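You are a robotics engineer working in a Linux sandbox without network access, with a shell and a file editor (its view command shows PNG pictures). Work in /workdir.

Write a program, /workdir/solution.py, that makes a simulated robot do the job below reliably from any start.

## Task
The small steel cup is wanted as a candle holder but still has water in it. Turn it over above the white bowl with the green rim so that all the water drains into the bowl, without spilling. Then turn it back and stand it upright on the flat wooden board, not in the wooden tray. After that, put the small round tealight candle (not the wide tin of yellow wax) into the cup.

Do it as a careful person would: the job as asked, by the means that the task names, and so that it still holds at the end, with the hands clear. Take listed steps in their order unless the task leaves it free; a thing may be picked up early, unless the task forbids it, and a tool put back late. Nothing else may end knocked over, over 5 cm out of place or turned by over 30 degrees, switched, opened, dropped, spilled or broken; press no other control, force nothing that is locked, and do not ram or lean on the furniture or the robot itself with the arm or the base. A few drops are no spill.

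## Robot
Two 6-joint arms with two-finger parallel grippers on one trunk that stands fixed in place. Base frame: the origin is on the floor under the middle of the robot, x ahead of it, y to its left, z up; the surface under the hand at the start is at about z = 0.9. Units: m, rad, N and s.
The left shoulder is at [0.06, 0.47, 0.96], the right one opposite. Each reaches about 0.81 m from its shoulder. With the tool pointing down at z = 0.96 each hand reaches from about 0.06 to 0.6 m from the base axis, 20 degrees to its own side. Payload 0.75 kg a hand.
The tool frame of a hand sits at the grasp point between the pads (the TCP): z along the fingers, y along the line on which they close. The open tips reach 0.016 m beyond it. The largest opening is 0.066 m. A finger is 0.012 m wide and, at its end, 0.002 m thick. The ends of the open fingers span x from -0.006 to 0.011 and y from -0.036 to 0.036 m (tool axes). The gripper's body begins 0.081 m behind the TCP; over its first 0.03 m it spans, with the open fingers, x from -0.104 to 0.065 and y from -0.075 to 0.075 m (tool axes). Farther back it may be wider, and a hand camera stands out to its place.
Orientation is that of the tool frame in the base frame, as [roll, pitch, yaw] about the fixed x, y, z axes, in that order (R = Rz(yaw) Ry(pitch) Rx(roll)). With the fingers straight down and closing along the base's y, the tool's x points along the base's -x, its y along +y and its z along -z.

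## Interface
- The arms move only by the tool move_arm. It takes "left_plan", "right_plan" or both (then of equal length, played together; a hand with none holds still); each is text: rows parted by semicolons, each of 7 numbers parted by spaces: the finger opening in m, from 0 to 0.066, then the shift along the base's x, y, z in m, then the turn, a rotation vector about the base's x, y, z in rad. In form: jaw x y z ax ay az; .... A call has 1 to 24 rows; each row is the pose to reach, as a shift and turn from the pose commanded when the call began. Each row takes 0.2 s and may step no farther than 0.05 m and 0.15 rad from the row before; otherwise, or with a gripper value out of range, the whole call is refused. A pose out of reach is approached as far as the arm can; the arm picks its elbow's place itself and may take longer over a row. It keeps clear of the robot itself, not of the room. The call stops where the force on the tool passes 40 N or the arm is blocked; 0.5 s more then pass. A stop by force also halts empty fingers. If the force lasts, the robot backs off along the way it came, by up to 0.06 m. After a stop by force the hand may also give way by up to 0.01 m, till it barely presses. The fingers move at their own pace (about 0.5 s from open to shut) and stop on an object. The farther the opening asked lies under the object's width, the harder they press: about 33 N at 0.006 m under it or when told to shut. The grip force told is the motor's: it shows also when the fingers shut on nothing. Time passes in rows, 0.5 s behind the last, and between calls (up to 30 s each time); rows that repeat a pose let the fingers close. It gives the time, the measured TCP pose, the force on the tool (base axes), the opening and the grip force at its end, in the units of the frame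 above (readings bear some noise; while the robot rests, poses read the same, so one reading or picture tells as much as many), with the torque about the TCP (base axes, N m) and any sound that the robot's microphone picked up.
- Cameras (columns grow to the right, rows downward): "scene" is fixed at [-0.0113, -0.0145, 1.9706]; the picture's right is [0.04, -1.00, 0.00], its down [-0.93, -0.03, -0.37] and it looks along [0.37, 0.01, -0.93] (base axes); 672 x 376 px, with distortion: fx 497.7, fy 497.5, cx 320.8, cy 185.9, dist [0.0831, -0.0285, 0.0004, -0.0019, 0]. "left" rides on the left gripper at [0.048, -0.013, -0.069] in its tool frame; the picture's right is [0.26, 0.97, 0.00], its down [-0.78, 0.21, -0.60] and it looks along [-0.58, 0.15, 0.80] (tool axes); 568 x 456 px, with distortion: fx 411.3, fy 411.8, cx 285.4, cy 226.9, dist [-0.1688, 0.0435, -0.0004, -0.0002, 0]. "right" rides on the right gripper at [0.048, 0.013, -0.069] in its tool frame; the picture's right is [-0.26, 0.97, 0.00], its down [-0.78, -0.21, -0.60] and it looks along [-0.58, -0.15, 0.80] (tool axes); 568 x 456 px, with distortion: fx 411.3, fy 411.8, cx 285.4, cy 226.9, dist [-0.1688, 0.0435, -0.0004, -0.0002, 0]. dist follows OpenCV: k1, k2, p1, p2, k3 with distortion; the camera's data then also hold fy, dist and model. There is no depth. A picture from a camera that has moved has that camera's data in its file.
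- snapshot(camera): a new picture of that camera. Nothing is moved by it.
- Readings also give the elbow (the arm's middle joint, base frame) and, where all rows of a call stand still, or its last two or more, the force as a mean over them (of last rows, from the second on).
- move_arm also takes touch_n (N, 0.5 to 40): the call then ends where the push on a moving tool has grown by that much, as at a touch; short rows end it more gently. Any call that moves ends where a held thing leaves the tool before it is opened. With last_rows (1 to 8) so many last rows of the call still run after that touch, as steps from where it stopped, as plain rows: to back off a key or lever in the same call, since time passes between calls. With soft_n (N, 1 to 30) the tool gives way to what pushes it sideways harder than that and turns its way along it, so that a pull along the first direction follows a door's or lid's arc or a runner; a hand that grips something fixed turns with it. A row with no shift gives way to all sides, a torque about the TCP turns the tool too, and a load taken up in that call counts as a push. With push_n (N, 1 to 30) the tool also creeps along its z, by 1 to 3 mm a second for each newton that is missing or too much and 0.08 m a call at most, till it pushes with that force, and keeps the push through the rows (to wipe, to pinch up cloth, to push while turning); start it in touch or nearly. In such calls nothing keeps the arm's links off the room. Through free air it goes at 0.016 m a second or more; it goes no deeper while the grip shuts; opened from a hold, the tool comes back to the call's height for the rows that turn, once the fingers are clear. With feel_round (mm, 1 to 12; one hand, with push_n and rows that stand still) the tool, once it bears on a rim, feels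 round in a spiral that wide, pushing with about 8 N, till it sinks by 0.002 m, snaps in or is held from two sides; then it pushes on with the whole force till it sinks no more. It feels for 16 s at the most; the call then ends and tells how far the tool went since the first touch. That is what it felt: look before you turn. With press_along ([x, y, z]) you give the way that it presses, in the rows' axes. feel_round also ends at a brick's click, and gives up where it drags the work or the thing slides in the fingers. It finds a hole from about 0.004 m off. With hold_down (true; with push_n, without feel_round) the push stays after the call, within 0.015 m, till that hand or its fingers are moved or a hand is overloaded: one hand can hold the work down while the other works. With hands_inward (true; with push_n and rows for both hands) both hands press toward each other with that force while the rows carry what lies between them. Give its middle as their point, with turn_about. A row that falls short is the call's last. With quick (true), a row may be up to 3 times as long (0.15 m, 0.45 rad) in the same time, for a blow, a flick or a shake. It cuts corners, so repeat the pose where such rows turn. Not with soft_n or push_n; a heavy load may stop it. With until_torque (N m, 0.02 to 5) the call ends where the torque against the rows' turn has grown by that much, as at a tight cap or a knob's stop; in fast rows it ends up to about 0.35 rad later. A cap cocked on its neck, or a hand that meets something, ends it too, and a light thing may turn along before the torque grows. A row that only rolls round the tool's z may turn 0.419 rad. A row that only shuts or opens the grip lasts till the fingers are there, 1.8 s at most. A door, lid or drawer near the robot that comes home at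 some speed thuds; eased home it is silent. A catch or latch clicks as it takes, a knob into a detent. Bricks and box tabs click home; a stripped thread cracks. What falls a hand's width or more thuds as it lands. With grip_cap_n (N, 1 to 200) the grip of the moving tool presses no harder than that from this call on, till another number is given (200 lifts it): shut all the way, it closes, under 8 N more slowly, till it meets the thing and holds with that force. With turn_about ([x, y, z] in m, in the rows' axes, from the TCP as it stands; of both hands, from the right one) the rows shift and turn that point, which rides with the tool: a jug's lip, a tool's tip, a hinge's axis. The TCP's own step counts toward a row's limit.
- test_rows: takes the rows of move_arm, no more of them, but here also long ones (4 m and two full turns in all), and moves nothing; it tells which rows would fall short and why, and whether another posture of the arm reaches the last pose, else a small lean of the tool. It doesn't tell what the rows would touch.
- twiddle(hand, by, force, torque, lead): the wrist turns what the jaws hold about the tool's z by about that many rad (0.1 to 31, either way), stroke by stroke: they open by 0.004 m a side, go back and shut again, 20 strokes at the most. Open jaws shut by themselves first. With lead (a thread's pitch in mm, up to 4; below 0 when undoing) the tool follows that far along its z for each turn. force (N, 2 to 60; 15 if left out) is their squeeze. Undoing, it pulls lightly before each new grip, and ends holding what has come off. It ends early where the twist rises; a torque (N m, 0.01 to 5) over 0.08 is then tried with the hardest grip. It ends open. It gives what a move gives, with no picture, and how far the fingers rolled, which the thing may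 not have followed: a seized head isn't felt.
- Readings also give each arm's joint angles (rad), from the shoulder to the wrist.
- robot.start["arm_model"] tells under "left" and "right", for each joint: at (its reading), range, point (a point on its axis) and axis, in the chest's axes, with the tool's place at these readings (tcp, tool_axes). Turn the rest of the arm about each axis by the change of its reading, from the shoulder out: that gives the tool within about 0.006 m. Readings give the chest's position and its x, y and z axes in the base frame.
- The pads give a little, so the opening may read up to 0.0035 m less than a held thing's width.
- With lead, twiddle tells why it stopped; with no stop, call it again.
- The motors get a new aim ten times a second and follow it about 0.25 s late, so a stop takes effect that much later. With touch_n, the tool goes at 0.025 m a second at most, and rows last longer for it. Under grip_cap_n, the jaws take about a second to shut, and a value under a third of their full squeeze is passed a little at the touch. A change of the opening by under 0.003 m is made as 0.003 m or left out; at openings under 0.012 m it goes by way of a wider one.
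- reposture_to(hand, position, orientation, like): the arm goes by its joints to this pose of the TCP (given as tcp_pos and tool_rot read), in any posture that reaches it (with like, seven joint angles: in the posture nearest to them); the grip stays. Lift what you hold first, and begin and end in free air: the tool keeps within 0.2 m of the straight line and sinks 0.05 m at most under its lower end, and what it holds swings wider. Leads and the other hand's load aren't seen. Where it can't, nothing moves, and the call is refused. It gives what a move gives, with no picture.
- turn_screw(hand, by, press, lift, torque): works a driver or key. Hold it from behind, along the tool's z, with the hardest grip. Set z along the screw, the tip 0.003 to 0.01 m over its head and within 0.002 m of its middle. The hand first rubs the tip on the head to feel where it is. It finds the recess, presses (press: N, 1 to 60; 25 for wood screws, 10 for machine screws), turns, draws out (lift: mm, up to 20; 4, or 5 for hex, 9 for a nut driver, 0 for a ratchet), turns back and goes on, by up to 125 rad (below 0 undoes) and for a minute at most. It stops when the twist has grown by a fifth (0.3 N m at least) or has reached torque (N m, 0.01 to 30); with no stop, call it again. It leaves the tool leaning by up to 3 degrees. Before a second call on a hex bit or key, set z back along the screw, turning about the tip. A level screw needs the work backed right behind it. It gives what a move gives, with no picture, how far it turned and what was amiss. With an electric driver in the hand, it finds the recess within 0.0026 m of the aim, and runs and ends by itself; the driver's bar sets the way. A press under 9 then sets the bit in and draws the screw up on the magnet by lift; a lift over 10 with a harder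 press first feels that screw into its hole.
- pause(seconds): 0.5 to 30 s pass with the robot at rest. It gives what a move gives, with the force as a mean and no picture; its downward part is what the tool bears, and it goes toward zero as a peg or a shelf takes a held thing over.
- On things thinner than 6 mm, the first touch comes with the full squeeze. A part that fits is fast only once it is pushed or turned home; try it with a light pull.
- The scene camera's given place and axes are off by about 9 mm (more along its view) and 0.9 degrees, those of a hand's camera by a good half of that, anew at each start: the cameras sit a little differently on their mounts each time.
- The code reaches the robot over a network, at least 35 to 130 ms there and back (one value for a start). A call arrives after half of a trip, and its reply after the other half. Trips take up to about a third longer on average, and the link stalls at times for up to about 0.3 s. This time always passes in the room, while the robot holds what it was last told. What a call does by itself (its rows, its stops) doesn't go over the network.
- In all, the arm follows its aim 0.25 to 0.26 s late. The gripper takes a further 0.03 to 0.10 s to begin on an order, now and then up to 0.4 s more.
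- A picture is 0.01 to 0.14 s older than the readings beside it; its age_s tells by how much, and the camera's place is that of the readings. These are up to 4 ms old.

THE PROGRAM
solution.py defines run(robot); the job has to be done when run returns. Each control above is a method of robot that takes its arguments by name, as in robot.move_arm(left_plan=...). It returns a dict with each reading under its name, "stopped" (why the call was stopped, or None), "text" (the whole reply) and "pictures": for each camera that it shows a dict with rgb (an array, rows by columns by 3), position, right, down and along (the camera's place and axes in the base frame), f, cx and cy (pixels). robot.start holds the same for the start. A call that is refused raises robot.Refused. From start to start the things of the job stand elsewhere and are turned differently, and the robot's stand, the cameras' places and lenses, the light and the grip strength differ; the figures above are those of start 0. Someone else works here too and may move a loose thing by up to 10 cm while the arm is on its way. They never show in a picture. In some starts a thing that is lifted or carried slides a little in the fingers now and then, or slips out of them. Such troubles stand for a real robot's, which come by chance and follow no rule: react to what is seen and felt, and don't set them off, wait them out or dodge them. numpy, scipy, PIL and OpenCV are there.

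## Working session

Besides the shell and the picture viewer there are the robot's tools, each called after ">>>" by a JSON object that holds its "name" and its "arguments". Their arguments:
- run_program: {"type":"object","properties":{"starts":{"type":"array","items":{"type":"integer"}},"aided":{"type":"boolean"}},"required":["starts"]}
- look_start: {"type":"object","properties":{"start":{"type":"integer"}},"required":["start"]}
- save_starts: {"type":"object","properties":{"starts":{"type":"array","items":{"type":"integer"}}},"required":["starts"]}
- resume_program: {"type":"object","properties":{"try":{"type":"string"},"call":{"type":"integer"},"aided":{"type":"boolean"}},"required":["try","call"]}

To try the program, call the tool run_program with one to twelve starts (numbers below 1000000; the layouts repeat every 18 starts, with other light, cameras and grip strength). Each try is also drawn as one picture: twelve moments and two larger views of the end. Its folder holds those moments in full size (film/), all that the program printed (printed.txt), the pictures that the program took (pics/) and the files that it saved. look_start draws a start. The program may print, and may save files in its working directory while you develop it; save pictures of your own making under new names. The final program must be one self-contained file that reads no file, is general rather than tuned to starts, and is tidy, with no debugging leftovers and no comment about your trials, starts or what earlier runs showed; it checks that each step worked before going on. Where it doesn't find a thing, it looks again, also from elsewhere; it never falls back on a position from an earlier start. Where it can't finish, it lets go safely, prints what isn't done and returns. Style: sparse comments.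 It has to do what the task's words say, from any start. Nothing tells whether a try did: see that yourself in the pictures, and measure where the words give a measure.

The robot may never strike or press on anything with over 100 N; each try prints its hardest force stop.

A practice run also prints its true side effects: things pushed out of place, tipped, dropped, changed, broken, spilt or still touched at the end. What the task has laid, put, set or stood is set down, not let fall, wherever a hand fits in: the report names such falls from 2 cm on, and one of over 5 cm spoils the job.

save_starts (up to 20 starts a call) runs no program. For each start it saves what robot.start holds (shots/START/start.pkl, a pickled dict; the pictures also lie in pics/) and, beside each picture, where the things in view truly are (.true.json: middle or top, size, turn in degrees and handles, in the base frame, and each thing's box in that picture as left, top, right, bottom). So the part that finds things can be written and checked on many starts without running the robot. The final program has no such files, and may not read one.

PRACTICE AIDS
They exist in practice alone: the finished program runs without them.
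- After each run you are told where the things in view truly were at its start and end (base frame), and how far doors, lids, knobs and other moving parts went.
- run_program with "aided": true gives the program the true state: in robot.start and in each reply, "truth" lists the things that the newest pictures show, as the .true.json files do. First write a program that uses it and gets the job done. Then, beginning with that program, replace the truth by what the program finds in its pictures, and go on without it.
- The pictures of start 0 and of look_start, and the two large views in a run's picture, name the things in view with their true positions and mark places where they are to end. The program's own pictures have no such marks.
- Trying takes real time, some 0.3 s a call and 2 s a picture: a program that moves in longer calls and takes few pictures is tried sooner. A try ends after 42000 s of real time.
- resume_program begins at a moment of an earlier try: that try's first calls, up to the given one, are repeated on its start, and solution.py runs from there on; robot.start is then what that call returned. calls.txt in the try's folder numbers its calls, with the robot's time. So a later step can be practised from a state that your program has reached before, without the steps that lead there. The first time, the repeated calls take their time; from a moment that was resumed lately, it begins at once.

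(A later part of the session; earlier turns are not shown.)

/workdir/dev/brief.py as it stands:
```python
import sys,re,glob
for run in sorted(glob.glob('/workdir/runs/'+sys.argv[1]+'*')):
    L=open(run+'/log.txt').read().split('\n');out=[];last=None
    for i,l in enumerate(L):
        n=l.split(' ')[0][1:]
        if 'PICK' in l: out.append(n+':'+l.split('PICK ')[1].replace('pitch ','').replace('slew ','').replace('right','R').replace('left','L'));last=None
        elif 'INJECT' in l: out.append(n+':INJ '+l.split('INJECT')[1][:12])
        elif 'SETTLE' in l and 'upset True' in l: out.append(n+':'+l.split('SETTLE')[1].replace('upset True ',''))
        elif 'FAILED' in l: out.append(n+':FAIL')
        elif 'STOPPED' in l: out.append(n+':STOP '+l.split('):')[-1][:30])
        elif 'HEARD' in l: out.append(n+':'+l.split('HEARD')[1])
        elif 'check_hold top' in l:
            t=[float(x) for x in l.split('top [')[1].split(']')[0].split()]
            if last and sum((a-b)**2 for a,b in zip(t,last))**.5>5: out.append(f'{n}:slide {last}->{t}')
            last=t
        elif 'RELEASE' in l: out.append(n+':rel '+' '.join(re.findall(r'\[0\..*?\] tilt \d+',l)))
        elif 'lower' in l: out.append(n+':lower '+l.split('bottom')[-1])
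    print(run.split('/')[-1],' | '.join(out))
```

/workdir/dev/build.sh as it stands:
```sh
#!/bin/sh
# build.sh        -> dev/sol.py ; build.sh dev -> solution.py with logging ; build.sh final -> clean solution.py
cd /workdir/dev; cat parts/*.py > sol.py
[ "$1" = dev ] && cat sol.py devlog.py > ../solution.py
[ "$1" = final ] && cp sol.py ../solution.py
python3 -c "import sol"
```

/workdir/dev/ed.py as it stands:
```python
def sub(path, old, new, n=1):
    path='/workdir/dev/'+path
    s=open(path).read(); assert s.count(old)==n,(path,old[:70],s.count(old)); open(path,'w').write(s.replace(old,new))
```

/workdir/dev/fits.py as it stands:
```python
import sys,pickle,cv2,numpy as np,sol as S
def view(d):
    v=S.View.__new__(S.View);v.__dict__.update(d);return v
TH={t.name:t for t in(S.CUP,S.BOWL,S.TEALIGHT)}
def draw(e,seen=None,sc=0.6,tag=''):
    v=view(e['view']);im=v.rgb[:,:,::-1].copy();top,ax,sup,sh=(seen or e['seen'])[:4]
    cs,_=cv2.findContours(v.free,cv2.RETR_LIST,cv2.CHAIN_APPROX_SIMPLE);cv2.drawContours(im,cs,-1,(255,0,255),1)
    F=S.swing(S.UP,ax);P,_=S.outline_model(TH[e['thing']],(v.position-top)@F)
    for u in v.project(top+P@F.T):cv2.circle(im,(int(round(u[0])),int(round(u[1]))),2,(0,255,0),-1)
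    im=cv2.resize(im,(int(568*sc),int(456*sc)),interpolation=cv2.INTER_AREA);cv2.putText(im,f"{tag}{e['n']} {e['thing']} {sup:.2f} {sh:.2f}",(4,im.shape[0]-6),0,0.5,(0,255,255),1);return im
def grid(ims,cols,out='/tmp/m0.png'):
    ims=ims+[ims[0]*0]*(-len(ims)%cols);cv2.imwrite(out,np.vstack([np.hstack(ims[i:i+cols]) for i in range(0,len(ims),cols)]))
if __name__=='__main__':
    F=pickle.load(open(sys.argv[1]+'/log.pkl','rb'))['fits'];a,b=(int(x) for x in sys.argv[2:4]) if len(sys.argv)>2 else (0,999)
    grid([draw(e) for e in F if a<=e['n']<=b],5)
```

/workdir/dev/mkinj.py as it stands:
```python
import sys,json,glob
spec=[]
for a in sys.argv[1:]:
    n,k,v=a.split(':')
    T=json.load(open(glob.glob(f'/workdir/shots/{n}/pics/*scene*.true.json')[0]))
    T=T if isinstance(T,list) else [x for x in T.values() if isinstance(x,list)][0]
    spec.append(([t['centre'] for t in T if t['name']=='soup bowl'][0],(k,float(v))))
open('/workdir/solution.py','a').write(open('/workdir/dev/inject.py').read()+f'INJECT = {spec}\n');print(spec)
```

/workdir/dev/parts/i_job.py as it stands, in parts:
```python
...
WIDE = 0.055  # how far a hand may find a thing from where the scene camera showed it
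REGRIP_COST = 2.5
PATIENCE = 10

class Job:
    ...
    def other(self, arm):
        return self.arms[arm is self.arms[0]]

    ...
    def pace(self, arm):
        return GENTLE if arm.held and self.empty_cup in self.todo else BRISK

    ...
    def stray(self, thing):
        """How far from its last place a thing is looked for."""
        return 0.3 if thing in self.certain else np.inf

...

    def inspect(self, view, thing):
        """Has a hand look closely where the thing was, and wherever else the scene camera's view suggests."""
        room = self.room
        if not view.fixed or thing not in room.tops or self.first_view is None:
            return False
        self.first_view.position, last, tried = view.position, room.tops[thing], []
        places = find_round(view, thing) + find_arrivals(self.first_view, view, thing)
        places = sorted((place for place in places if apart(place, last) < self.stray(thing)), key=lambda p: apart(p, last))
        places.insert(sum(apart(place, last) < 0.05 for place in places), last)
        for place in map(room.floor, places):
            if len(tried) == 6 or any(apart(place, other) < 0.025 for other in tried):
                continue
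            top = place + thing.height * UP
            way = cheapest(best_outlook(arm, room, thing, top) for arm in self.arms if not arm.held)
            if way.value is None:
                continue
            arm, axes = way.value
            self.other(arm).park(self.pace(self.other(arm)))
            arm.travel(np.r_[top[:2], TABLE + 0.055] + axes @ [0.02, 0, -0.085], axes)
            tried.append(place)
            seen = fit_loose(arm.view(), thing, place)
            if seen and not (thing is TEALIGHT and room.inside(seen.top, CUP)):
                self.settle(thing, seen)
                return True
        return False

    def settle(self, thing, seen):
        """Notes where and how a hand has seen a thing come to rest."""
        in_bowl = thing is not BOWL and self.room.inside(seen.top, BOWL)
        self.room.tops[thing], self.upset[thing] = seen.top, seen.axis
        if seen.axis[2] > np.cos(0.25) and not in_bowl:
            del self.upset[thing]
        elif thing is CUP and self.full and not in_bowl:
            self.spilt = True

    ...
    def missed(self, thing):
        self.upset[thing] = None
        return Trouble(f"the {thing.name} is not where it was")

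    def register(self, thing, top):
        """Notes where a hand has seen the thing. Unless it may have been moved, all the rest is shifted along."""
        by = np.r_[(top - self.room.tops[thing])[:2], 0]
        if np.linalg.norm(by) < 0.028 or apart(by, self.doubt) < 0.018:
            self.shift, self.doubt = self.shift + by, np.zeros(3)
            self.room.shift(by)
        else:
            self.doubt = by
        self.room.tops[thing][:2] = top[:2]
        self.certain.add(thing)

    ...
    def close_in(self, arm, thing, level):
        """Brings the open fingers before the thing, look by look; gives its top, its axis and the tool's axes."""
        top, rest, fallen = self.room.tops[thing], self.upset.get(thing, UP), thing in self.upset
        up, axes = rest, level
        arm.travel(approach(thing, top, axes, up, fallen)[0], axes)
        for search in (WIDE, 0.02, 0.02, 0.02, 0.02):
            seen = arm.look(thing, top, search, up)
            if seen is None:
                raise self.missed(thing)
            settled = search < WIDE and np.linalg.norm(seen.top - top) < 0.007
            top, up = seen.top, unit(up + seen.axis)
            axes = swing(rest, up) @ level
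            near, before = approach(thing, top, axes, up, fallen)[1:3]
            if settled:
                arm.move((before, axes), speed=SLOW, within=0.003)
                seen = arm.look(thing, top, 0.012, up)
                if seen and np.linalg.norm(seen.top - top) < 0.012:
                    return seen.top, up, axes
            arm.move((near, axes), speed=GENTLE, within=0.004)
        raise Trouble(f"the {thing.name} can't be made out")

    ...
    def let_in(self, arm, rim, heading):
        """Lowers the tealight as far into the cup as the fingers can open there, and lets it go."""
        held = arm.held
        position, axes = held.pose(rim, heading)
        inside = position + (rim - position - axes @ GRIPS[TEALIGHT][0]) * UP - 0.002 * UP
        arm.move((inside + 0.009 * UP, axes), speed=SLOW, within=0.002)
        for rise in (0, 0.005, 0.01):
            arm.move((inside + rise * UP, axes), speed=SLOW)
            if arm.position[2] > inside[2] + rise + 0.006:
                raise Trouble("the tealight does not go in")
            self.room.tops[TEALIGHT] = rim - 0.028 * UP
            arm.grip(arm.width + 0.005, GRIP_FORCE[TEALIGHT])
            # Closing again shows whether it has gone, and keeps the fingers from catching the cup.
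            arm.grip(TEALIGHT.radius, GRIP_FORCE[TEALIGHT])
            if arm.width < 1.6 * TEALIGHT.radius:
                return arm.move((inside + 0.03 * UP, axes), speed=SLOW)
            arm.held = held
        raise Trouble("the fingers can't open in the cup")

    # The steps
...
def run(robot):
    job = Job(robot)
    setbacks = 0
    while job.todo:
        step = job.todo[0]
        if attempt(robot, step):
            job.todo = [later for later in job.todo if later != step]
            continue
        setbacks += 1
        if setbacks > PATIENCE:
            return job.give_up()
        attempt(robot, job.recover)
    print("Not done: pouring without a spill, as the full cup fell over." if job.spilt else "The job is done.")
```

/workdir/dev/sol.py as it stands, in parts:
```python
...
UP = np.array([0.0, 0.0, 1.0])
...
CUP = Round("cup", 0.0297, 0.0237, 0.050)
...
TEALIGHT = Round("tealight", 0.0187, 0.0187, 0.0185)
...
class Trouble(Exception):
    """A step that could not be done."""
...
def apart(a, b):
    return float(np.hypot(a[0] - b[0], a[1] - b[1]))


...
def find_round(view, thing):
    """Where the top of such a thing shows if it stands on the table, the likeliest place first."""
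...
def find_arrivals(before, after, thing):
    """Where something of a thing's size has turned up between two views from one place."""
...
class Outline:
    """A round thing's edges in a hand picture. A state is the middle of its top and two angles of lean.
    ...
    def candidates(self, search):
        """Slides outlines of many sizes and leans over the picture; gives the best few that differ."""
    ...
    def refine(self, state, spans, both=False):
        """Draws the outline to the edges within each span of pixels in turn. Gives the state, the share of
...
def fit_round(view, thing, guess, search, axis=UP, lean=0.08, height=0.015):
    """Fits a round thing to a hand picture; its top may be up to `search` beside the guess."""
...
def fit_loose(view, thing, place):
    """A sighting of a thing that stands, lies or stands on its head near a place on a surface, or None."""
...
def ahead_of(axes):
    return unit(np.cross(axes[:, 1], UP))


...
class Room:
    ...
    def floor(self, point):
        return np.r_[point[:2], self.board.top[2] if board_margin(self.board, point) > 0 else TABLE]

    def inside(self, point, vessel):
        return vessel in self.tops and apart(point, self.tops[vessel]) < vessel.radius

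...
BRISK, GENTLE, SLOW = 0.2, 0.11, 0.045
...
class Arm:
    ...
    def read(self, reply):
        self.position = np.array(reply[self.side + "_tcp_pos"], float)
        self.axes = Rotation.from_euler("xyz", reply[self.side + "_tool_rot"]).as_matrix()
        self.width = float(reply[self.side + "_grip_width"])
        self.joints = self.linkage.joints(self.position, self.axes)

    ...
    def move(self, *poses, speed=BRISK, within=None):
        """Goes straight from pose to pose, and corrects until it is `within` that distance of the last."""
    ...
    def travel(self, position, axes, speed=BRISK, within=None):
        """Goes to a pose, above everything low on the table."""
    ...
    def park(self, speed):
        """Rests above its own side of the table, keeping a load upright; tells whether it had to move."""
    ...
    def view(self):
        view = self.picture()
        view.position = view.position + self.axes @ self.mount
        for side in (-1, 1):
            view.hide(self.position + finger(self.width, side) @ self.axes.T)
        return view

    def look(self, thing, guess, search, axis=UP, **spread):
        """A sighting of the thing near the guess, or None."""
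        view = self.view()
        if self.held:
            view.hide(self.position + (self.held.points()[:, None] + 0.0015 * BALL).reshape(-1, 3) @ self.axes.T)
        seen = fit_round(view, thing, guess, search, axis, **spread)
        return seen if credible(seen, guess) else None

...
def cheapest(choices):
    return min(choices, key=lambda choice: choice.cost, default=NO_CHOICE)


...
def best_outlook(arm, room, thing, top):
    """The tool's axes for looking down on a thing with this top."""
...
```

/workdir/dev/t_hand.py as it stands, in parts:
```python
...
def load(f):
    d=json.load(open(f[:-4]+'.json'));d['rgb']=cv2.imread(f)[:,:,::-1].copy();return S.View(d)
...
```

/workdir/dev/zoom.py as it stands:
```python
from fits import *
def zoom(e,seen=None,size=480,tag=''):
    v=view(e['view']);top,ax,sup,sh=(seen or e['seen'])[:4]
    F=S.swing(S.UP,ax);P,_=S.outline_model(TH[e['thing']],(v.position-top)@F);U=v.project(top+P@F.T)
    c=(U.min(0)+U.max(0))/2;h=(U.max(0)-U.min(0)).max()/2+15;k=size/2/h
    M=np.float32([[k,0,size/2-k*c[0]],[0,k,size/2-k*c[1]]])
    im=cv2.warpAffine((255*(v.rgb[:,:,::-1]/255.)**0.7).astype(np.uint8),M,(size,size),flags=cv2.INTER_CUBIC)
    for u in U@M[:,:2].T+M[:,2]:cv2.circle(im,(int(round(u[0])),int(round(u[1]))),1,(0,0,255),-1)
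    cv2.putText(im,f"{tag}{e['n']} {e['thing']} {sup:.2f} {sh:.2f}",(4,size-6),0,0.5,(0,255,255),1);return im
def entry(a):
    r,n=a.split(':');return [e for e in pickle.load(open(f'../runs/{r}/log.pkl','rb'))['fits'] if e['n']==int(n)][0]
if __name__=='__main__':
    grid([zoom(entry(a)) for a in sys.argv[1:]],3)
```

>>> {"name": "run_program", "arguments": {"starts": [1,3,7,10], "aided": true}}

```text
start 1: the program ran to its end; ended at 429 s after 249 calls; force stops 0; side effects: none; picture: runs/028_start1/film.png
truly, at the start (base frame, m): steel cup middle [0.389, 0.182, 0.925], turned 178.0 degrees; soup bowl middle [0.545, 0.202, 0.928], turned 122.0 degrees; dry cheese board middle [0.428, -0.168, 0.91], turned -178.0 degrees; tealight middle [0.342, -0.022, 0.91], turned -142.0 degrees; market tray middle [0.449, -0.5, 0.93], turned 90.0 degrees; felt waxing pad middle [0.409, 0.37, 0.925], turned 97.0 degrees; cider bottle middle [0.66, -0.29, 0.988], turned 92.0 degrees
truly, at the end (base frame, m): steel cup middle [0.383, -0.154, 0.945], turned 98.0 degrees; soup bowl middle [0.538, 0.205, 0.928], turned 121.0 degrees; dry cheese board middle [0.428, -0.168, 0.91], turned -178.0 degrees; tealight middle [0.382, -0.154, 0.934], turned -156.0 degrees; felt waxing pad middle [0.409, 0.37, 0.925], turned 97.0 degrees; market tray middle [0.449, -0.5, 0.93], turned 90.0 degrees; comfrey packet middle [0.48, 0.52, 0.909], turned 86.0 degrees; soap press lever middle [0.701, 0.4, 1.113], turned to -0.0 degrees (shut 0.0, open 53.0); cider bottle middle [0.66, -0.29, 0.988], turned 92.0 degrees
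truly, parts that move: soap press lever turns from 0 (shut) to 53 (open) degrees: -0 at the start, -0 to -0 on the way, -0 at the end; bottle capper lever turns from 0 (shut) to 53 (open) degrees: -0 at the start, -0 to -0 on the way, -0 at the end
the cup is not in the fingers
the cup can't be made out
the fingers did not close on the cup
The job is done.

start 3: the program ran to its end; ended at 458 s after 193 calls; force stops 0; side effects: dredger tipped; dredger is still touched; picture: runs/028_start3/film.png
truly, at the start (base frame, m): steel cup middle [0.467, 0.26, 0.925], turned -101.0 degrees; soup bowl middle [0.458, 0.113, 0.928], turned 156.0 degrees; dry cheese board middle [0.417, -0.165, 0.91], turned -71.0 degrees; tealight middle [0.285, 0.027, 0.91], turned 68.0 degrees; market tray middle [0.37, -0.5, 0.93], turned 90.0 degrees; felt waxing pad middle [0.33, 0.37, 0.925], turned 97.0 degrees; open board wax tin middle [0.56, -0.73, 0.912], turned -90.0 degrees; cider bottle middle [0.66, -0.29, 0.988], turned 92.0 degrees
truly, at the end (base frame, m): steel cup middle [0.166, 0.259, 0.858], turned 97.0 degrees; soup bowl middle [0.471, 0.125, 0.928], turned 168.0 degrees; dry cheese board middle [0.417, -0.165, 0.91], turned -71.0 degrees; tealight middle [0.285, 0.027, 0.91], turned 68.0 degrees; market tray middle [0.37, -0.5, 0.93], turned 90.0 degrees; felt waxing pad middle [0.33, 0.37, 0.925], turned 97.0 degrees; comfrey packet middle [0.48, 0.52, 0.909], turned 86.0 degrees; soap press lever middle [0.701, 0.4, 1.113], turned to -0.0 degrees (shut 0.0, open 53.0); open board wax tin middle [0.56, -0.73, 0.912], turned -90.0 degrees
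truly, parts that move: soap press lever turns from 0 (shut) to 53 (open) degrees: -0 at the start, -0 to -0 on the way, -0 at the end; bottle capper lever turns from 0 (shut) to 53 (open) degrees: -0 at the start, -0 to -0 on the way, -0 at the end
injected drop
the fingers did not close on the cup
the fingers did not close on the cup
the fingers did not close on the cup
the cup is not where it was
the cup is not where it was
the cup is not where it was
the cup is not where it was
the cup is not where it was
the cup is not where it was
the cup is not where it was
Not done: stand the cup on the board; put the tealight into the cup; check the result

start 7: the program ran to its end; ended at 384 s after 243 calls; force stops 0; side effects: none; picture: runs/028_start7/film.png
truly, at the start (base frame, m): steel cup middle [0.323, 0.199, 0.925], turned -174.0 degrees; soup bowl middle [0.435, 0.057, 0.928], turned 127.0 degrees; dry cheese board middle [0.388, -0.193, 0.91], turned -77.0 degrees; tealight middle [0.292, 0.085, 0.91], turned 173.0 degrees; market tray middle [0.4, -0.521, 0.93], turned 90.0 degrees; felt waxing pad middle [0.36, 0.349, 0.925], turned 97.0 degrees
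truly, at the end (base frame, m): steel cup middle [0.384, -0.187, 0.945], turned -131.0 degrees; soup bowl middle [0.434, 0.051, 0.928], turned 128.0 degrees; dry cheese board middle [0.388, -0.193, 0.91], turned -77.0 degrees; tealight middle [0.383, -0.186, 0.934], turned 170.0 degrees; felt waxing pad middle [0.36, 0.349, 0.925], turned 97.0 degrees; cider bottle middle [0.66, -0.24, 0.988], turned 92.0 degrees; comfrey packet middle [0.48, 0.57, 0.909], turned 86.0 degrees; market tray middle [0.4, -0.521, 0.93], turned 90.0 degrees; soap press lever middle [0.701, 0.45, 1.113], turned to -0.0 degrees (shut 0.0, open 53.0); cider bottle middle [0.75, -0.24, 0.988], turned 102.0 degrees; bottle capper lever middle [0.703, -0.07, 1.244], turned to -0.0 degrees (shut 0.0, open 53.0)
truly, parts that move: soap press lever turns from 0 (shut) to 53 (open) degrees: -0 at the start, -0 to -0 on the way, -0 at the end; bottle capper lever turns from 0 (shut) to 53 (open) degrees: -0 at the start, -0 to -0 on the way, -0 at the end
injected drop
The job is done.

start 10: the program ran to its end; ended at 251 s after 158 calls; force stops 0; side effects: none; picture: runs/028_start10/film.png
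truly, at the start (base frame, m): steel cup middle [0.298, 0.196, 0.925], turned -49.0 degrees; soup bowl middle [0.522, 0.097, 0.928], turned -114.0 degrees; dry cheese board middle [0.388, -0.161, 0.91], turned 2.0 degrees; tealight middle [0.394, 0.035, 0.91], turned -132.0 degrees; market tray middle [0.338, -0.5, 0.93], turned 90.0 degrees; felt waxing pad middle [0.298, 0.37, 0.925], turned 97.0 degrees; open board wax tin middle [0.528, -0.73, 0.912], turned -90.0 degrees
truly, at the end (base frame, m): steel cup middle [0.375, -0.151, 0.945], turned -88.0 degrees; soup bowl middle [0.522, 0.097, 0.928], turned -115.0 degrees; dry cheese board middle [0.388, -0.161, 0.91], turned 2.0 degrees; tealight middle [0.375, -0.151, 0.934], turned -157.0 degrees; felt waxing pad middle [0.298, 0.37, 0.925], turned 97.0 degrees; comfrey packet middle [0.48, 0.52, 0.909], turned 86.0 degrees; market tray middle [0.338, -0.5, 0.93], turned 90.0 degrees; bottle capper lever middle [0.703, -0.12, 1.244], turned to -0.0 degrees (shut 0.0, open 53.0); cider bottle middle [0.75, -0.29, 0.988], turned 102.0 degrees; soap press lever middle [0.701, 0.4, 1.113], turned to -0.0 degrees (shut 0.0, open 53.0)
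truly, parts that move: soap press lever turns from 0 (shut) to 53 (open) degrees: -0 at the start, -0 to -0 on the way, -0 at the end; bottle capper lever turns from 0 (shut) to 53 (open) degrees: -0 at the start, -0 to -0 on the way, -0 at the end
the tealight is not where it was
injected drop
the tealight does not go in
The job is done.
```

```bash
cd /workdir/dev && python3 brief.py 028 | cut -c1-2200; cat > show.sh <<'E'
#!/bin/bash
# show.sh run from to : condensed log
awk -v a=$2 -v b=$3 '{n=substr($1,2)+0; if(n>=a&&n<=b) print}' /workdir/runs/$1/log.txt | grep -v "notice\|likeness\|STEP\|grip (0.066" | awk '/ fit /{k=$1; s=0; for(i=1;i<=NF;i++) if($i=="sup") s=$(i+1); if(k!=pk){if(best)print best; best=$0; bs=s; pk=k} else if(s>bs){best=$0;bs=s}; next} {if(best)print best; best=""; pk=""; print}' | tr -s ' ' | cut -c1-170
E
chmod +x show.sh
```

```text
028_start1 7:L cup 45 30 | 30:INJ  pour 140.0  | 31: heard: thud | 32:FAIL | 40: cup [539. 206. 904.] az 168 tilt 179 sup 0.78 true [0.544, 0.202, 0.929] tilt 180 | 40:L cup 82 29 | 61:FAIL | 69: cup [541. 205. 903.] az -25 tilt 179 sup 0.78 true [0.544, 0.202, 0.929] tilt 180 | 69:L cup 82 29 | 86:FAIL | 94: cup [541. 204. 904.] az 170 tilt 178 sup 0.81 true [0.549, 0.199, 0.929] tilt 180 | 94:L cup 69 29 | 128:lower  880.2 | 132: cup [351. 185. 932.] az -138 tilt 89 sup 0.76 true [0.369, 0.2, 0.926] tilt 86 | 132:L cup 67 44 | 159:lower  905.1 | 163:L cup 45 30 | 204:lower  912.7 | 213:R tealight 90 0 | 236:rel [0.383, -0.153, 0.945] tilt 0 [0.382, -0.154, 0.97] tilt 4
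028_start10 7:L cup 45 30 | 46:lower  925.0 | 55:R tealight 72 0 | 60:FAIL | 70:L tealight 80 0 | 83:INJ  tea 0.06 [0 | 84: heard: thud | 84:FAIL | 94:R tealight 72 0 | 119:rel [0.376, -0.15, 0.945] tilt 0 [0.377, -0.151, 0.967] tilt 4 | 124:FAIL | 142:rel [0.376, -0.151, 0.945] tilt 0 [0.376, -0.152, 0.969] tilt 4
028_start3 7:L cup 45 -60 | 41:INJ  carry 0.12  | 42: heard: thud | 42:FAIL | 53: cup [446. 133. 960.] az 176 tilt 6 sup 0.79 true [0.166, 0.259, 0.858] tilt 87 | 53:L cup 78 41 | 75:FAIL | 82: cup [447. 130. 960.] az -180 tilt 4 sup 0.86 true [0.166, 0.259, 0.858] tilt 87 | 82:L cup 82 41 | 103:FAIL | 112: cup [450. 127. 961.] az -163 tilt 5 sup 0.86 true [0.166, 0.259, 0.858] tilt 87 | 112:L cup 82 41 | 133:FAIL | 141:L cup 45 -30 | 143:FAIL | 149:L cup 45 -30 | 151:FAIL | 157:L cup 45 -30 | 159:FAIL | 165:L cup 45 -30 | 167:FAIL | 173:L cup 45 -30 | 175:FAIL | 181:L cup 45 -30 | 183:FAIL | 189:L cup 45 -30 | 191:FAIL
028_start7 7:L cup 45 30 | 35:INJ  back 100.0  | 36:FAIL | 48: cup [420.  37. 934.] az -107 tilt 87 sup 0.83 true [0.43, 0.06, 0.93] tilt 86 | 49:R cup 57 -55 | 80:lower  923.1 | 85:L cup 45 0 | 114:lower  898.7 | 118:L cup 45 30 | 159:lower  900.6 | 165:R cup 68 0 | 182:slide [-3.3, -0.4, -16.3]->[-0.4, 0.4, -11.5] | 190:lower  919.4 | 198:R tealight 72 -15 | 219:slide [2.0, -0.8, 8.0]->[3.4, -0.9, 12.8] | 226:rel [0.384, -0.187, 0.945] tilt 0 [0.383, -0.186, 0.963] tilt 3
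```

```bash
cd /workdir/dev && ./show.sh 028_start1 38 62; ./show.sh 028_start1 80 132; cat > best.py <<'E'
from zoom import *
ims=[]
for a in sys.argv[1:]:
    r,ns=a.split(':');F=pickle.load(open(f'../runs/{r}/log.pkl','rb'))['fits']
    for n in ns.split(','):
        ims.append(zoom(max([e for e in F if e['n']==int(n)],key=lambda e:e['seen'][2]),size=340,tag=r.split('start')[1]+' '))
grid(ims,5)
E
python3 best.py 028_start1:40,69,132 028_start3:53,82,112,143 028_start7:48 028_start10:92
```

```text
[39 69s] move l to [ 499. 222. 1040.] err [ 0.7 5.1 -6.4] rot 1.6 w 66.0
[40 69s] fit cup [539. 206. 904.] off [22.8 -6.3 3.8] axis [-1. 0.2] sup 0.78 shown 1.00 true [0.544, 0.202, 0.929] tilt 180
[40 69s] settle SETTLE cup [539. 206. 904.] az 168 tilt 179 sup 0.78 upset True true [0.544, 0.202, 0.929] tilt 180
[40 69s] inspect cup True
[40 69s] PICK left cup pitch 82 slew 29
[42 89s] move l to [ 542. 206. 1036.] err [-14. 3.3 -1.7] rot 2.1 w 66.0
[43 89s] fit cup [540. 202. 905.] off [ 0.9 -3.8 1.1] axis [-2.1 -8. ] sup 0.88 shown 1.00 true [0.544, 0.202, 0.929] tilt 180
[44 91s] move l to [ 538. 208. 1004.] err [ 1. -3.1 1.7] rot 0.3 w 66.0 within 0.004
[45 91s] fit cup [541. 216. 916.] off [ 0.9 13.7 11.5] axis [-8.2 3. ] sup 0.84 shown 1.00 true [0.544, 0.202, 0.929] tilt 180
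[49 95s] move l to [ 545. 215. 1016.] err [-15.5 4.8 6.4] rot 0.5 w 66.0 within 0.004
[50 95s] fit cup [535. 199. 904.] off [ -6. -16.5 -12.4] axis [ -8.6 -10.5] sup 0.87 shown 1.00 true [0.544, 0.202, 0.929] tilt 180
[52 98s] move l to [ 543. 208. 1003.] err [-7.6 4. 1.5] rot 0.5 w 66.0 within 0.004
[53 98s] fit cup [533. 198. 903.] off [-1.2 -1.1 -0.8] axis [-11. -11.3] sup 0.85 shown 1.00 true [0.544, 0.202, 0.929] tilt 180
[56 102s] move l to [535. 206. 976.] err [-1.3 1.8 1.3] rot 0.6 w 66.0 within 0.003
[57 102s] fit cup [542. 207. 904.] off [8.3 9. 1.1] axis [-3.2 -0.2] sup 0.87 shown 0.85 true [0.544, 0.202, 0.929] tilt 180
[58 104s] move l to [ 545. 212. 1001.] err [-8.6 4. 2. ] rot 0.8 w 66.0 within 0.004
[59 104s] fit cup [540. 207. 905.] off [6.7 8.8 1.6] axis [-3.7 -1. ] sup 0.85 shown 0.88 true [0.544, 0.202, 0.929] tilt 180
[61 106s] move l to [ 547. 214. 1004.] err [-8.4 3.9 2.3] rot 0.6 w 66.0 within 0.004
[61 106s] FAILED
[82 152s] move l to [538. 215. 953.] err [ 1. -1.2 13.9] rot 1.7 w 66.0 within 0.002
[84 154s] grip (0, 200) w 0.0 at [538.3 220.4 969.7]
[86 156s] FAILED
[90 167s] move l to [ 300. 470. 1160.] err [-3.7 0.3 4.5] rot 1.8 w 66.0
[93 171s] move l to [ 496. 232. 1040.] err [ -0.3 2.2 -17.1] rot 2.0 w 66.0
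[94 171s] fit cup [541. 204. 904.] off [ 27. -17.7 3.9] axis [-1.9 0.3] sup 0.81 shown 1.00 true [0.549, 0.199, 0.929] tilt 180
[94 171s] settle SETTLE cup [541. 204. 904.] az 170 tilt 178 sup 0.81 upset True true [0.549, 0.199, 0.929] tilt 180
[94 171s] inspect cup True
[94 171s] PICK left cup pitch 69 slew 29
[95 193s] move l to [ 546. 258. 1022.] err [-1.7 -4.2 -4.6] rot 1.2 w 66.0
[96 193s] fit cup [541. 207. 907.] off [0.4 2.4 3.1] axis [-1.6 0.7] sup 0.77 shown 1.00 true [0.549, 0.199, 0.929] tilt 180
[97 195s] move l to [545. 239. 999.] err [-2. 1.5 2.8] rot 0.8 w 66.0 within 0.004
[98 195s] fit cup [543. 205. 906.] off [ 1.1 -1.9 -1.5] axis [-1.8 -0. ] sup 0.77 shown 1.00 true [0.549, 0.199, 0.929] tilt 180
[101 199s] move l to [545. 219. 976.] err [-1.4 -0.4 0.8] rot 0.4 w 66.0 within 0.003
[102 199s] fit cup [544. 205. 905.] off [ 1.2 0.6 -0.5] axis [-2. 0.5] sup 0.84 shown 0.88 true [0.549, 0.199, 0.929] tilt 180
[102 199s] register [-3.6 22.7 0. ]
[104 202s] move l to [546. 220. 976.] err [ 0.7 -0. 1.2] rot 0.2 w 66.0 within 0.002
[106 205s] move l to [545. 205. 937.] err [-0.8 -0.5 -0.8] rot 0.1 w 65.6 within 0.002
[108 207s] grip (0, 200) w 51.6 at [541.5 204. 937.4]
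[109 209s] move l to [542. 204. 962.] err [-5.5 2.3 0.3] rot 1.9 w 51.2
[110 209s] fit cup [533. 210. 931.] off [-4.9 2.5 0.5] axis [-3.9 -0.1] sup 0.82 shown 0.58 true [0.535, 0.205, 0.955] tilt 178
[110 209s] check_hold top [14.9 -1.3 28.7] pitch -111 w 51.2 secure True
[113 220s] move l to [ 364. 202. 1068.] err [-0.8 2. 5.2] rot 2.8 w 51.2
[114 220s] fit cup [ 344. 183. 1059.] off [-0.1 1. 7.4] axis [-32.8 -35.2] sup 0.74 shown 0.59 true [0.357, 0.195, 1.067] tilt 125
[114 220s] check_hold top [14. -0.5 28.8] pitch -111 w 51.2 secure True
[118 229s] move l to [364. 201. 982.] err [ 1.3 -0.2 2.2] rot 0.2 w 51.2 within 0.004
[119 229s] fit cup [346. 179. 970.] off [ 0.3 -0.5 0.2] axis [-34.6 -34.9] sup 0.84 shown 0.59 true [0.359, 0.192, 0.978] tilt 123
[119 229s] check_hold top [14.2 -1.1 28.7] pitch -111 w 51.2 secure True
[128 239s] lower True z 943.3 bottom 880.2
[131 244s] move l to [ 385. 218. 1027.] err [-0.3 0.4 -0.5] rot 0.4 w 65.8
[132 244s] fit cup [351. 185. 932.] off [ 11. 11.9 -22.8] axis [-42.3 -38.6] sup 0.76 shown 1.00 true [0.369, 0.2, 0.926] tilt 86
[132 244s] settle SETTLE cup [351. 185. 932.] az -138 tilt 89 sup 0.76 upset True true [0.369, 0.2, 0.926] tilt 86
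[132 244s] PICK left cup pitch 67 slew 44Traceback (most recent call last):
  File "/workdir/dev/best.py", line 6, in <module>
    ims.append(zoom(max([e for e in F if e['n']==int(n)],key=lambda e:e['seen'][2]),size=340,tag=r.split('start')[1]+' '))
                    ~~~^^^^^^^^^^^^^^^^^^^^^^^^^^^^^^^^^^^^^^^^^^^^^^^^^^^^^^^^^^^^
ValueError: max() iterable argument is empty
```

```bash
cd /workdir/dev && python3 best.py 028_start1:40,45,50,53,132 028_start3:53,82,112,143 028_start7:48; ./show.sh 028_start10 112 146
```

```text
[112 194s] fit tealight [ 369. -145. 1011.] off [-0.3 -0.4 -0.3] axis [-0.8 -0.7] sup 0.86 shown 0.84 true [0.374, -0.149, 0.999] tilt 4
[112 194s] check_hold top [ 0.8 -2. 6.2] pitch 72 w 36.8 secure True
[113 194s] fit cup [ 374. -144. 970.] off [ 4.1 -1.1 -2.1] axis [-0.6 -4.3] sup 0.82 shown 0.54 true [0.376, -0.15, 0.945] tilt 0
[114 196s] move r to [ 372. -146. 1004.] err [ 0.2 -0.4 0.5] rot 0.3 w 36.8 within 0.002
[115 196s] fit tealight [ 375. -147. 999.] off [0.1 0.3 0.4] axis [-0.1 -0.8] sup 0.84 shown 0.84 true [0.379, -0.15, 0.987] tilt 4
[115 196s] check_hold top [ 0.4 -1.8 5.9] pitch 72 w 36.8 secure True
[116 196s] fit cup [ 374. -146. 970.] off [-0.2 1.4 0.1] axis [-2.1 -3.8] sup 0.81 shown 0.57 true [0.376, -0.15, 0.945] tilt 0
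[117 199s] move r to [ 371. -147. 993.] err [ 0.9 -0.5 -0.8] rot 0.3 w 36.8 within 0.002
[118 200s] move r to [ 371. -147. 984.] err [ 0.2 -0.5 -0.1] rot 0.4 w 36.8
[119 200s] RELEASE cup true [0.376, -0.15, 0.945] tilt 0 tea true [0.377, -0.151, 0.967] tilt 4 hold [ 0.4 -1.8 5.9]
[121 207s] grip (0.0418, 12) w 37.2 at [ 371. -147.4 985.8]
[123 208s] grip (0.0187, 12) w 36.8 at [ 370.3 -147.8 986.4]
[124 210s] move r to [ 371. -147. 989.] err [2.4 2. 6.6] rot 1.2 w 36.8
[124 210s] FAILED
[127 215s] move r to [ 320. -376. 1040.] err [-2.8 -0.3 1.5] rot 0.8 w 36.8
[130 218s] move r to [ 324. -105. 1057.] err [0.2 0.7 1.5] rot 0.8 w 36.8
[131 218s] fit tealight [ 327. -104. 1053.] off [ 0. -0. -0.1] axis [-1.2 -2. ] sup 0.83 shown 0.84 true [0.333, -0.108, 1.041] tilt 4
[131 218s] check_hold top [ 0.4 -1.9 6. ] pitch 72 w 36.8 secure True
[132 218s] fit cup [ 368. -141. 969.] off [-7.7 3.9 -0.5] axis [ 2.6 -3.9] sup 0.91 shown 0.58 true [0.376, -0.151, 0.945] tilt 0
[134 222s] move r to [ 367. -144. 1018.] err [-0.3 0.5 0.2] rot 0.5 w 36.8 within 0.002
[135 222s] fit tealight [ 369. -143. 1013.] off [-0.2 0.3 0.6] axis [ 0.2 -1.2] sup 0.82 shown 0.79 true [0.374, -0.146, 1.001] tilt 4
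[135 222s] check_hold top [ 0.1 -1.6 5.4] pitch 72 w 36.8 secure True
[136 222s] fit cup [ 372. -145. 972.] off [ 2. -1.1 -0.1] axis [ 0.8 -3.3] sup 0.77 shown 0.40 true [0.376, -0.151, 0.945] tilt 0
[137 224s] move r to [ 371. -147. 1005.] err [ 0.2 0.7 -0.1] rot 0.2 w 36.8 within 0.002
[138 224s] fit tealight [ 373. -147. 999.] off [ 0.1 -0.4 -1. ] axis [ 0. -0.6] sup 0.84 shown 0.84 true [0.377, -0.15, 0.987] tilt 4
[138 224s] check_hold top [ 0.6 -1.9 6.3] pitch 72 w 36.8 secure True
[139 224s] fit cup [ 371. -146. 974.] off [-1.9 0.7 1.7] axis [ 0.9 -4. ] sup 0.85 shown 0.53 true [0.376, -0.151, 0.945] tilt 0
[140 227s] move r to [ 369. -148. 997.] err [ 0.4 -0.3 0.3] rot 0.2 w 36.8 within 0.002
[141 228s] move r to [ 369. -148. 988.] err [ 0.4 -0.4 -1.2] rot 0.2 w 36.8
[142 228s] RELEASE cup true [0.376, -0.151, 0.945] tilt 0 tea true [0.376, -0.152, 0.969] tilt 4 hold [ 0.6 -1.9 6.3]
[144 230s] grip (0.0418, 12) w 40.5 at [ 369.7 -148.4 987.3]
[145 232s] grip (0.0187, 12) w 19.7 at [ 369.4 -148.3 987.4]
[146 234s] move r to [ 369. -148. 1018.] err [ 1.4 0.8 -0.7] rot 0.4 w 19.7
```

View /tmp/m0.png

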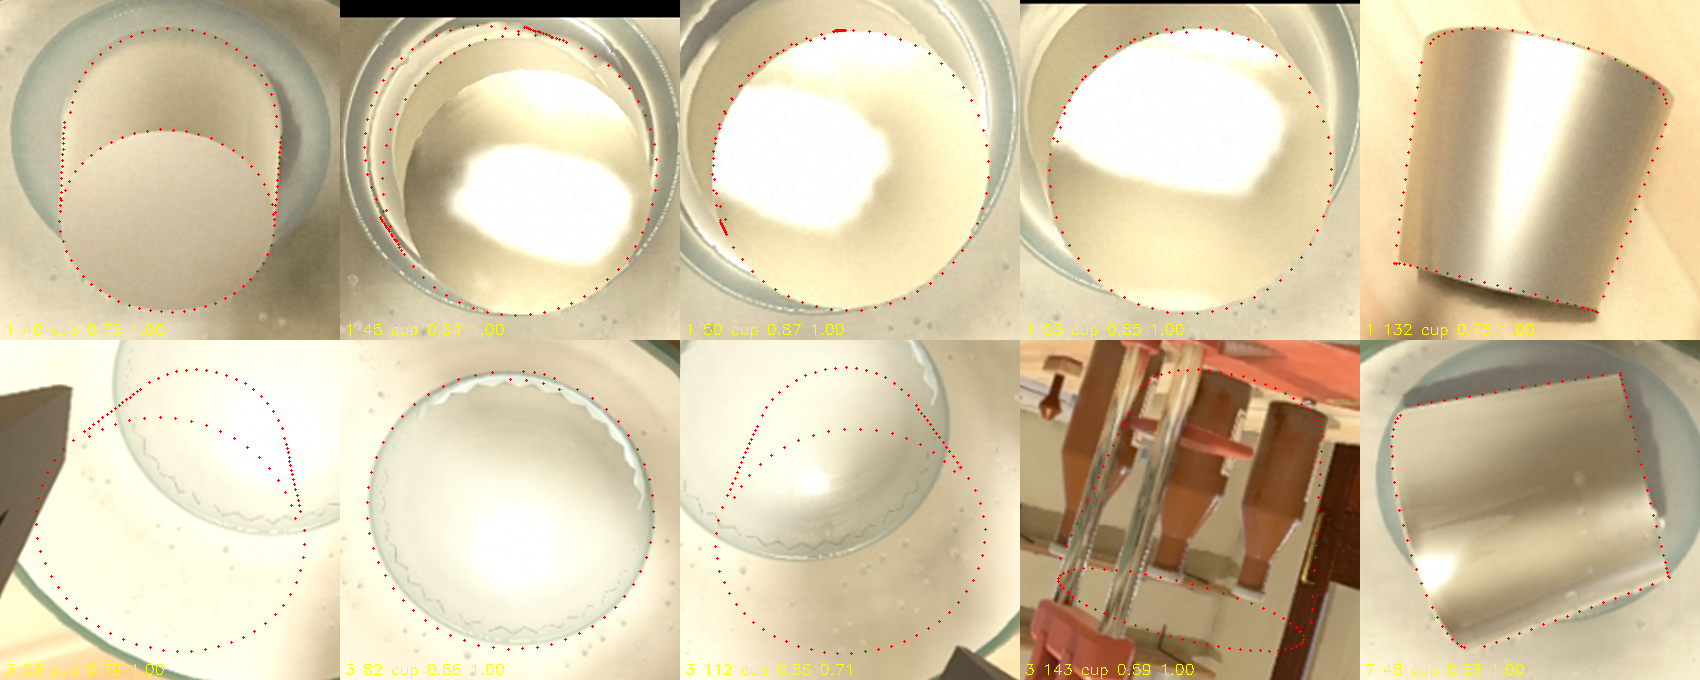

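```bash
cd /workdir/dev && cat > /tmp/t.py <<'E'
from zoom import *
np.set_printoptions(precision=1,suppress=True)
F=pickle.load(open('../runs/028_start3/log.pkl','rb'))['fits']
ims=[]
for n in (53,112):
    e=max([e for e in F if e['n']==n],key=lambda e:e['seen'][2]);v=view(e['view'])
    o=S.Outline(v,S.CUP,e['guess'],e['axis'],e['kw']['lean'],e['kw']['height'])
    for c in o.candidates(0.03):
        st,sup,sh=o.refine(c,(12,9,7,5,3));print(n,st[:3]*1000,np.degrees(st[3:]),round(sup,2),sh)
    print(e['seen'][0]*1000,e['seen'][1:],v.position)
    ims.append(draw(e,sc=1))
grid(ims,2)
E
PYTHONPATH=. python3 /tmp/t.py
```

```text
Traceback (most recent call last):
  File "/tmp/t.py", line 1, in <module>
    from zoom import *
  File "/workdir/dev/zoom.py", line 1, in <module>
    from fits import *
  File "/workdir/dev/fits.py", line 1, in <module>
    import sys,pickle,cv2,numpy as np,sol as S
ModuleNotFoundError: No module named 'cv2'
```

```bash
cd /workdir/dev && cp /tmp/t.py t_tmp.py && python3 t_tmp.py
```

```text
53 [445.9 133.  958.6] [-7.2 -2.2] 0.79 1.0
53 [445.9 133.  958.6] [-7.2 -2.2] 0.79 1.0
53 [445.9 133.  958.6] [-7.2 -2.2] 0.79 1.0
53 [445.6 132.9 959.8] [-4.1 -3.8] 0.76 1.0
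53 [451.9 132.3 952.6] [-2.1  4. ] 0.68 1.0
[465.6 100.3 960. ] (array([-0.1,  0. ,  1. ]), 0.7860737177492391, 1.0) [0.4 0.2 1.1]
112 [450.4 126.6 960.8] [-3. -4.] 0.86 0.7142857142857143
112 [450.4 126.6 960.8] [-3. -4.] 0.86 0.7142857142857143
112 [451.6 125.4 957.9] [-2.8 -3.6] 0.75 0.7428571428571429
112 [454.8 122.2 949.1] [-3.3 -3. ] 0.62 0.8514851485148515
112 [456.2 120.8 946.3] [-2.2 -3. ] 0.52 0.8
[480.4 126.  961.3] (array([-0.1, -0. ,  1. ]), 0.8568128826960253, 0.7142857142857143) [0.4 0.1 1.1]
```

View /tmp/m0.png

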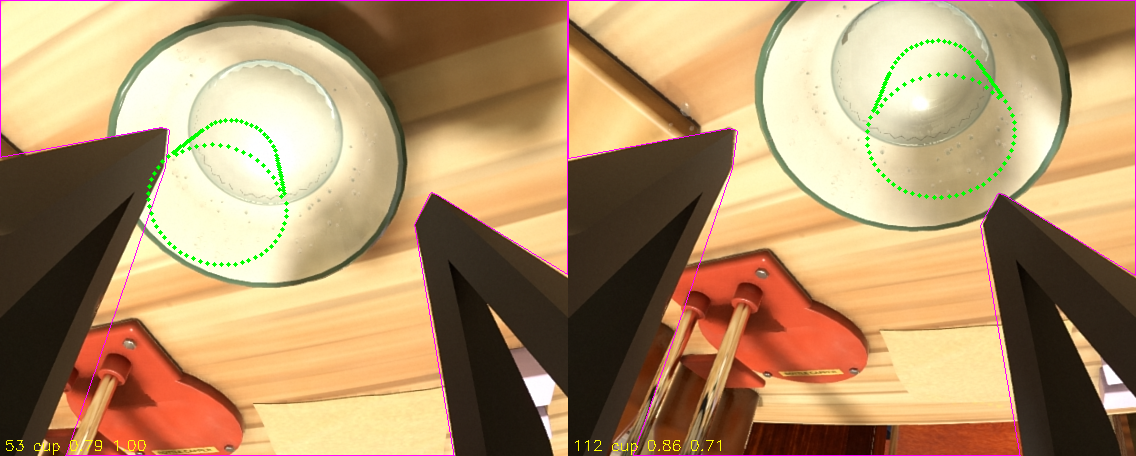

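```bash
cd /workdir/dev && cat > t_tmp.py <<'E'
from zoom import *
np.set_printoptions(precision=1,suppress=True)
F=pickle.load(open('../runs/028_start1/log.pkl','rb'))['fits']
for e in F:
    if e['n'] in (43,45,50,53,57,59,72,74,76,78,79,80,96,98,102):
        v=view(e['view']);o=[]
        for kw in (dict(),dict(lean=0.03),dict(lean=0.04,height=0.006)):
            s=S.fit_round(v,S.CUP,np.array([.541,.205,.905]),0.02,-S.UP,**kw);o.append(f'{(s.top-0.025*s.axis)*1000} {np.degrees(s.axis[:2])} {s.support:.2f}')
        print(e['n'],' | '.join(o))
E
python3 t_tmp.py
```

```text
43 [540.6 205.4 929.7] [-2. -8.] 0.89 | [541.  209.3 932.4] [-0.9  0.5] 0.83 | [541.  209.1 931.1] [-1.2  0.9] 0.85
45 [545.7 210.  939.5] [-3.7 -7.7] 0.86 | [544.8 207.8 931.5] [ 3.  -1.3] 0.74 | [544.4 207.  930.7] [ 2.6 -3.1] 0.76
50 [541.2 208.8 930.2] [-2.  1.] 0.84 | [546.4 216.7 948.9] [ 0.2 -2.3] 0.86 | [541.3 208.7 930.1] [-1.8  0.8] 0.83
53 [541.7 207.9 929.4] [-3.4 -0.3] 0.83 | [542.1 208.1 929.6] [-2.2 -0.1] 0.85 | [542.1 208.1 929.6] [-2.5 -0.1] 0.85
57 [543.2 207.4 929.4] [-2.8  0.1] 0.87 | [543.4 207.5 929.5] [-2.2  0.4] 0.87 | [543.4 207.5 929.5] [-2.3  0.4] 0.87
59 [542.  207.6 930.1] [-3.  -0.6] 0.86 | [542.3 207.8 930.3] [-2.2 -0.3] 0.83 | [542.2 207.8 930.3] [-2.4 -0.3] 0.84
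72 [543.5 214.5 948.3] [-5.2 -4. ] 0.91 | [544.4 214.7 947.7] [-1.6 -3.1] 0.88 | [543.2 210.7 934.5] [3.9 1.3] 0.83
78 [541.6 207.6 930. ] [-3.1 -0.8] 0.83 | [542.1 208.4 930.6] [-1.9  0.5] 0.79 | [542.1 208.4 930.6] [-2.   0.6] 0.79
96 [542.2 206.2 931.9] [-1.5  0.5] 0.78 | [542.2 206.4 932.1] [-1.3  0.6] 0.78 | [542.2 205.9 931.7] [-1.4  0.3] 0.77
98 [543.4 204.5 930.4] [-1.7 -0.2] 0.77 | [543.4 204.6 930.4] [-1.6 -0.2] 0.78 | [543.4 204.5 930.4] [-1.6 -0.2] 0.77
102 [544.6 205.1 930. ] [-1.9  0.5] 0.85 | [544.6 205.1 930. ] [-1.8  0.4] 0.84 | [544.6 205.1 930. ] [-1.8  0.4] 0.85
```

```bash
cd /workdir/dev && cat > /tmp/e.py <<'E'
from ed import sub
J='parts/i_job.py'
s=open(J).read()
a=s.index('    def inspect(');b=s.index('    def settle(')
s=s[:a]+'''    def inspect(self, view, thing):
        """Has a hand look closely where the thing was, and wherever else the scene camera's view suggests."""
        if not view.fixed or thing not in self.room.tops or self.first_view is None:
            return False
        self.first_view.position, last = view.position, self.room.tops[thing]
        hints = sorted(find_round(view, thing) + find_arrivals(self.first_view, view, thing), key=lambda p: apart(p, last))
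        hints.insert(sum(apart(hint, last) < 0.05 for hint in hints), last)
        places = []
        for hint in hints:
            if apart(hint, last) < self.stray(thing) and all(apart(hint, place) > 0.025 for place in places):
                places.append(self.room.floor(hint))
        return any(self.look_down(thing, place) for place in places[:6])

    def look_down(self, thing, place):
        way = cheapest(best_outlook(arm, self.room, thing, place + 0.05 * UP) for arm in self.arms if not arm.held)
        if way.value is None:
            return False
        arm, axes = way.value
        self.other(arm).park(self.pace(self.other(arm)))
        arm.travel(place + 0.055 * UP + axes @ [0.02, 0, -0.085], axes)
        first = fit_loose(arm.view(), thing, place)
        if first is None or thing is TEALIGHT and self.room.inside(first.top, CUP):
            return False
        # A flat ring, like the edge of the water, can pass for the thing, but not from two sides.
        arm.move((arm.position - 0.06 * ahead_of(axes), axes))
        seen = arm.look(thing, first.top, 0.01, first.axis, **AT_REST)
        if seen is None or seen.support < 0.66 or np.linalg.norm(seen.top - first.top) > 0.008:
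            return False
        self.settle(thing, seen)
        return True

'''+s[b:]
open(J,'w').write(s)
sub(J,'''REGRIP_COST = 2.5
''','''AT_REST = {"lean": 0.04, "height": 0.006}  # how far a fallen thing may seem to shift between two looks
REGRIP_COST = 2.5
''')
sub(J,'''        up, axes = rest, level
''','''        up, axes, leeway = rest, level, AT_REST if fallen else {}
''')
sub(J,'''            seen = arm.look(thing, top, search, up)
            if seen is None:
                raise self.missed(thing)''','''            seen = arm.look(thing, top, search, up, **leeway)
            if seen is None:
                raise self.missed(thing)''')
sub(J,'''seen = arm.look(thing, top, 0.012, up)''','''seen = arm.look(thing, top, 0.012, up, **leeway)''')
sub(J,'''        if np.linalg.norm(by) < 0.028 or apart(by, self.doubt) < 0.018:
''','''        if thing not in self.upset and (np.linalg.norm(by) < 0.028 or apart(by, self.doubt) < 0.018):
''')
sub(J,'''        self.room.tops[thing][:2] = top[:2]
''','''        self.room.tops[thing] = np.r_[top[:2], self.room.tops[thing][2]]
''')
sub(J,''' * UP - 0.002 * UP
        arm.move((inside + 0.009 * UP, axes), speed=SLOW, within=0.002)
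        for rise in (0, 0.005, 0.01):
            arm.move((inside + rise * UP, axes), speed=SLOW)
            if arm.position[2] > inside[2] + rise + 0.006:
                raise Trouble("the tealight does not go in")
            self.room.tops[TEALIGHT] = rim - 0.028 * UP
''',''' * UP - 0.001 * UP
        arm.move((inside + 0.009 * UP, axes), speed=SLOW, within=0.002)
        arm.move((inside, axes), speed=SLOW)
        if arm.position[2] > inside[2] + 0.006:
            raise Trouble("the tealight does not go in")
        self.room.tops[TEALIGHT] = rim - 0.028 * UP
        for rise in (0.004, 0.007, 0.007):
''')
sub(J,'''            arm.held = held
        raise Trouble("the fingers can't open in the cup")''','''            arm.held = held
            arm.move((inside + rise * UP, axes), speed=SLOW, within=0.002)
        raise Trouble("the fingers can't open in the cup")''')
sub(J,'''    setbacks = 0
''','''    setbacks = 0
''')
E
PYTHONPATH=. python3 /tmp/e.py; ./build.sh dev && python3 mkinj.py 3:carry:0.12 2:pour:125 9:pour:150 5:carry:0.2 13:tea:0.03 14:tea:0.12 16:back:60 17:tea:0.08
```

```text
[([0.458, 0.113, 0.928], ('carry', 0.12)), ([0.502, -0.09, 0.928], ('pour', 125.0)), ([0.474, 0.135, 0.928], ('pour', 150.0)), ([0.513, 0.085, 0.928], ('carry', 0.2)), ([0.567, 0.175, 0.928], ('tea', 0.03)), ([0.546, 0.123, 0.928], ('tea', 0.12)), ([0.54, 0.114, 0.928], ('back', 60.0)), ([0.468, 0.1, 0.928], ('tea', 0.08))]
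```

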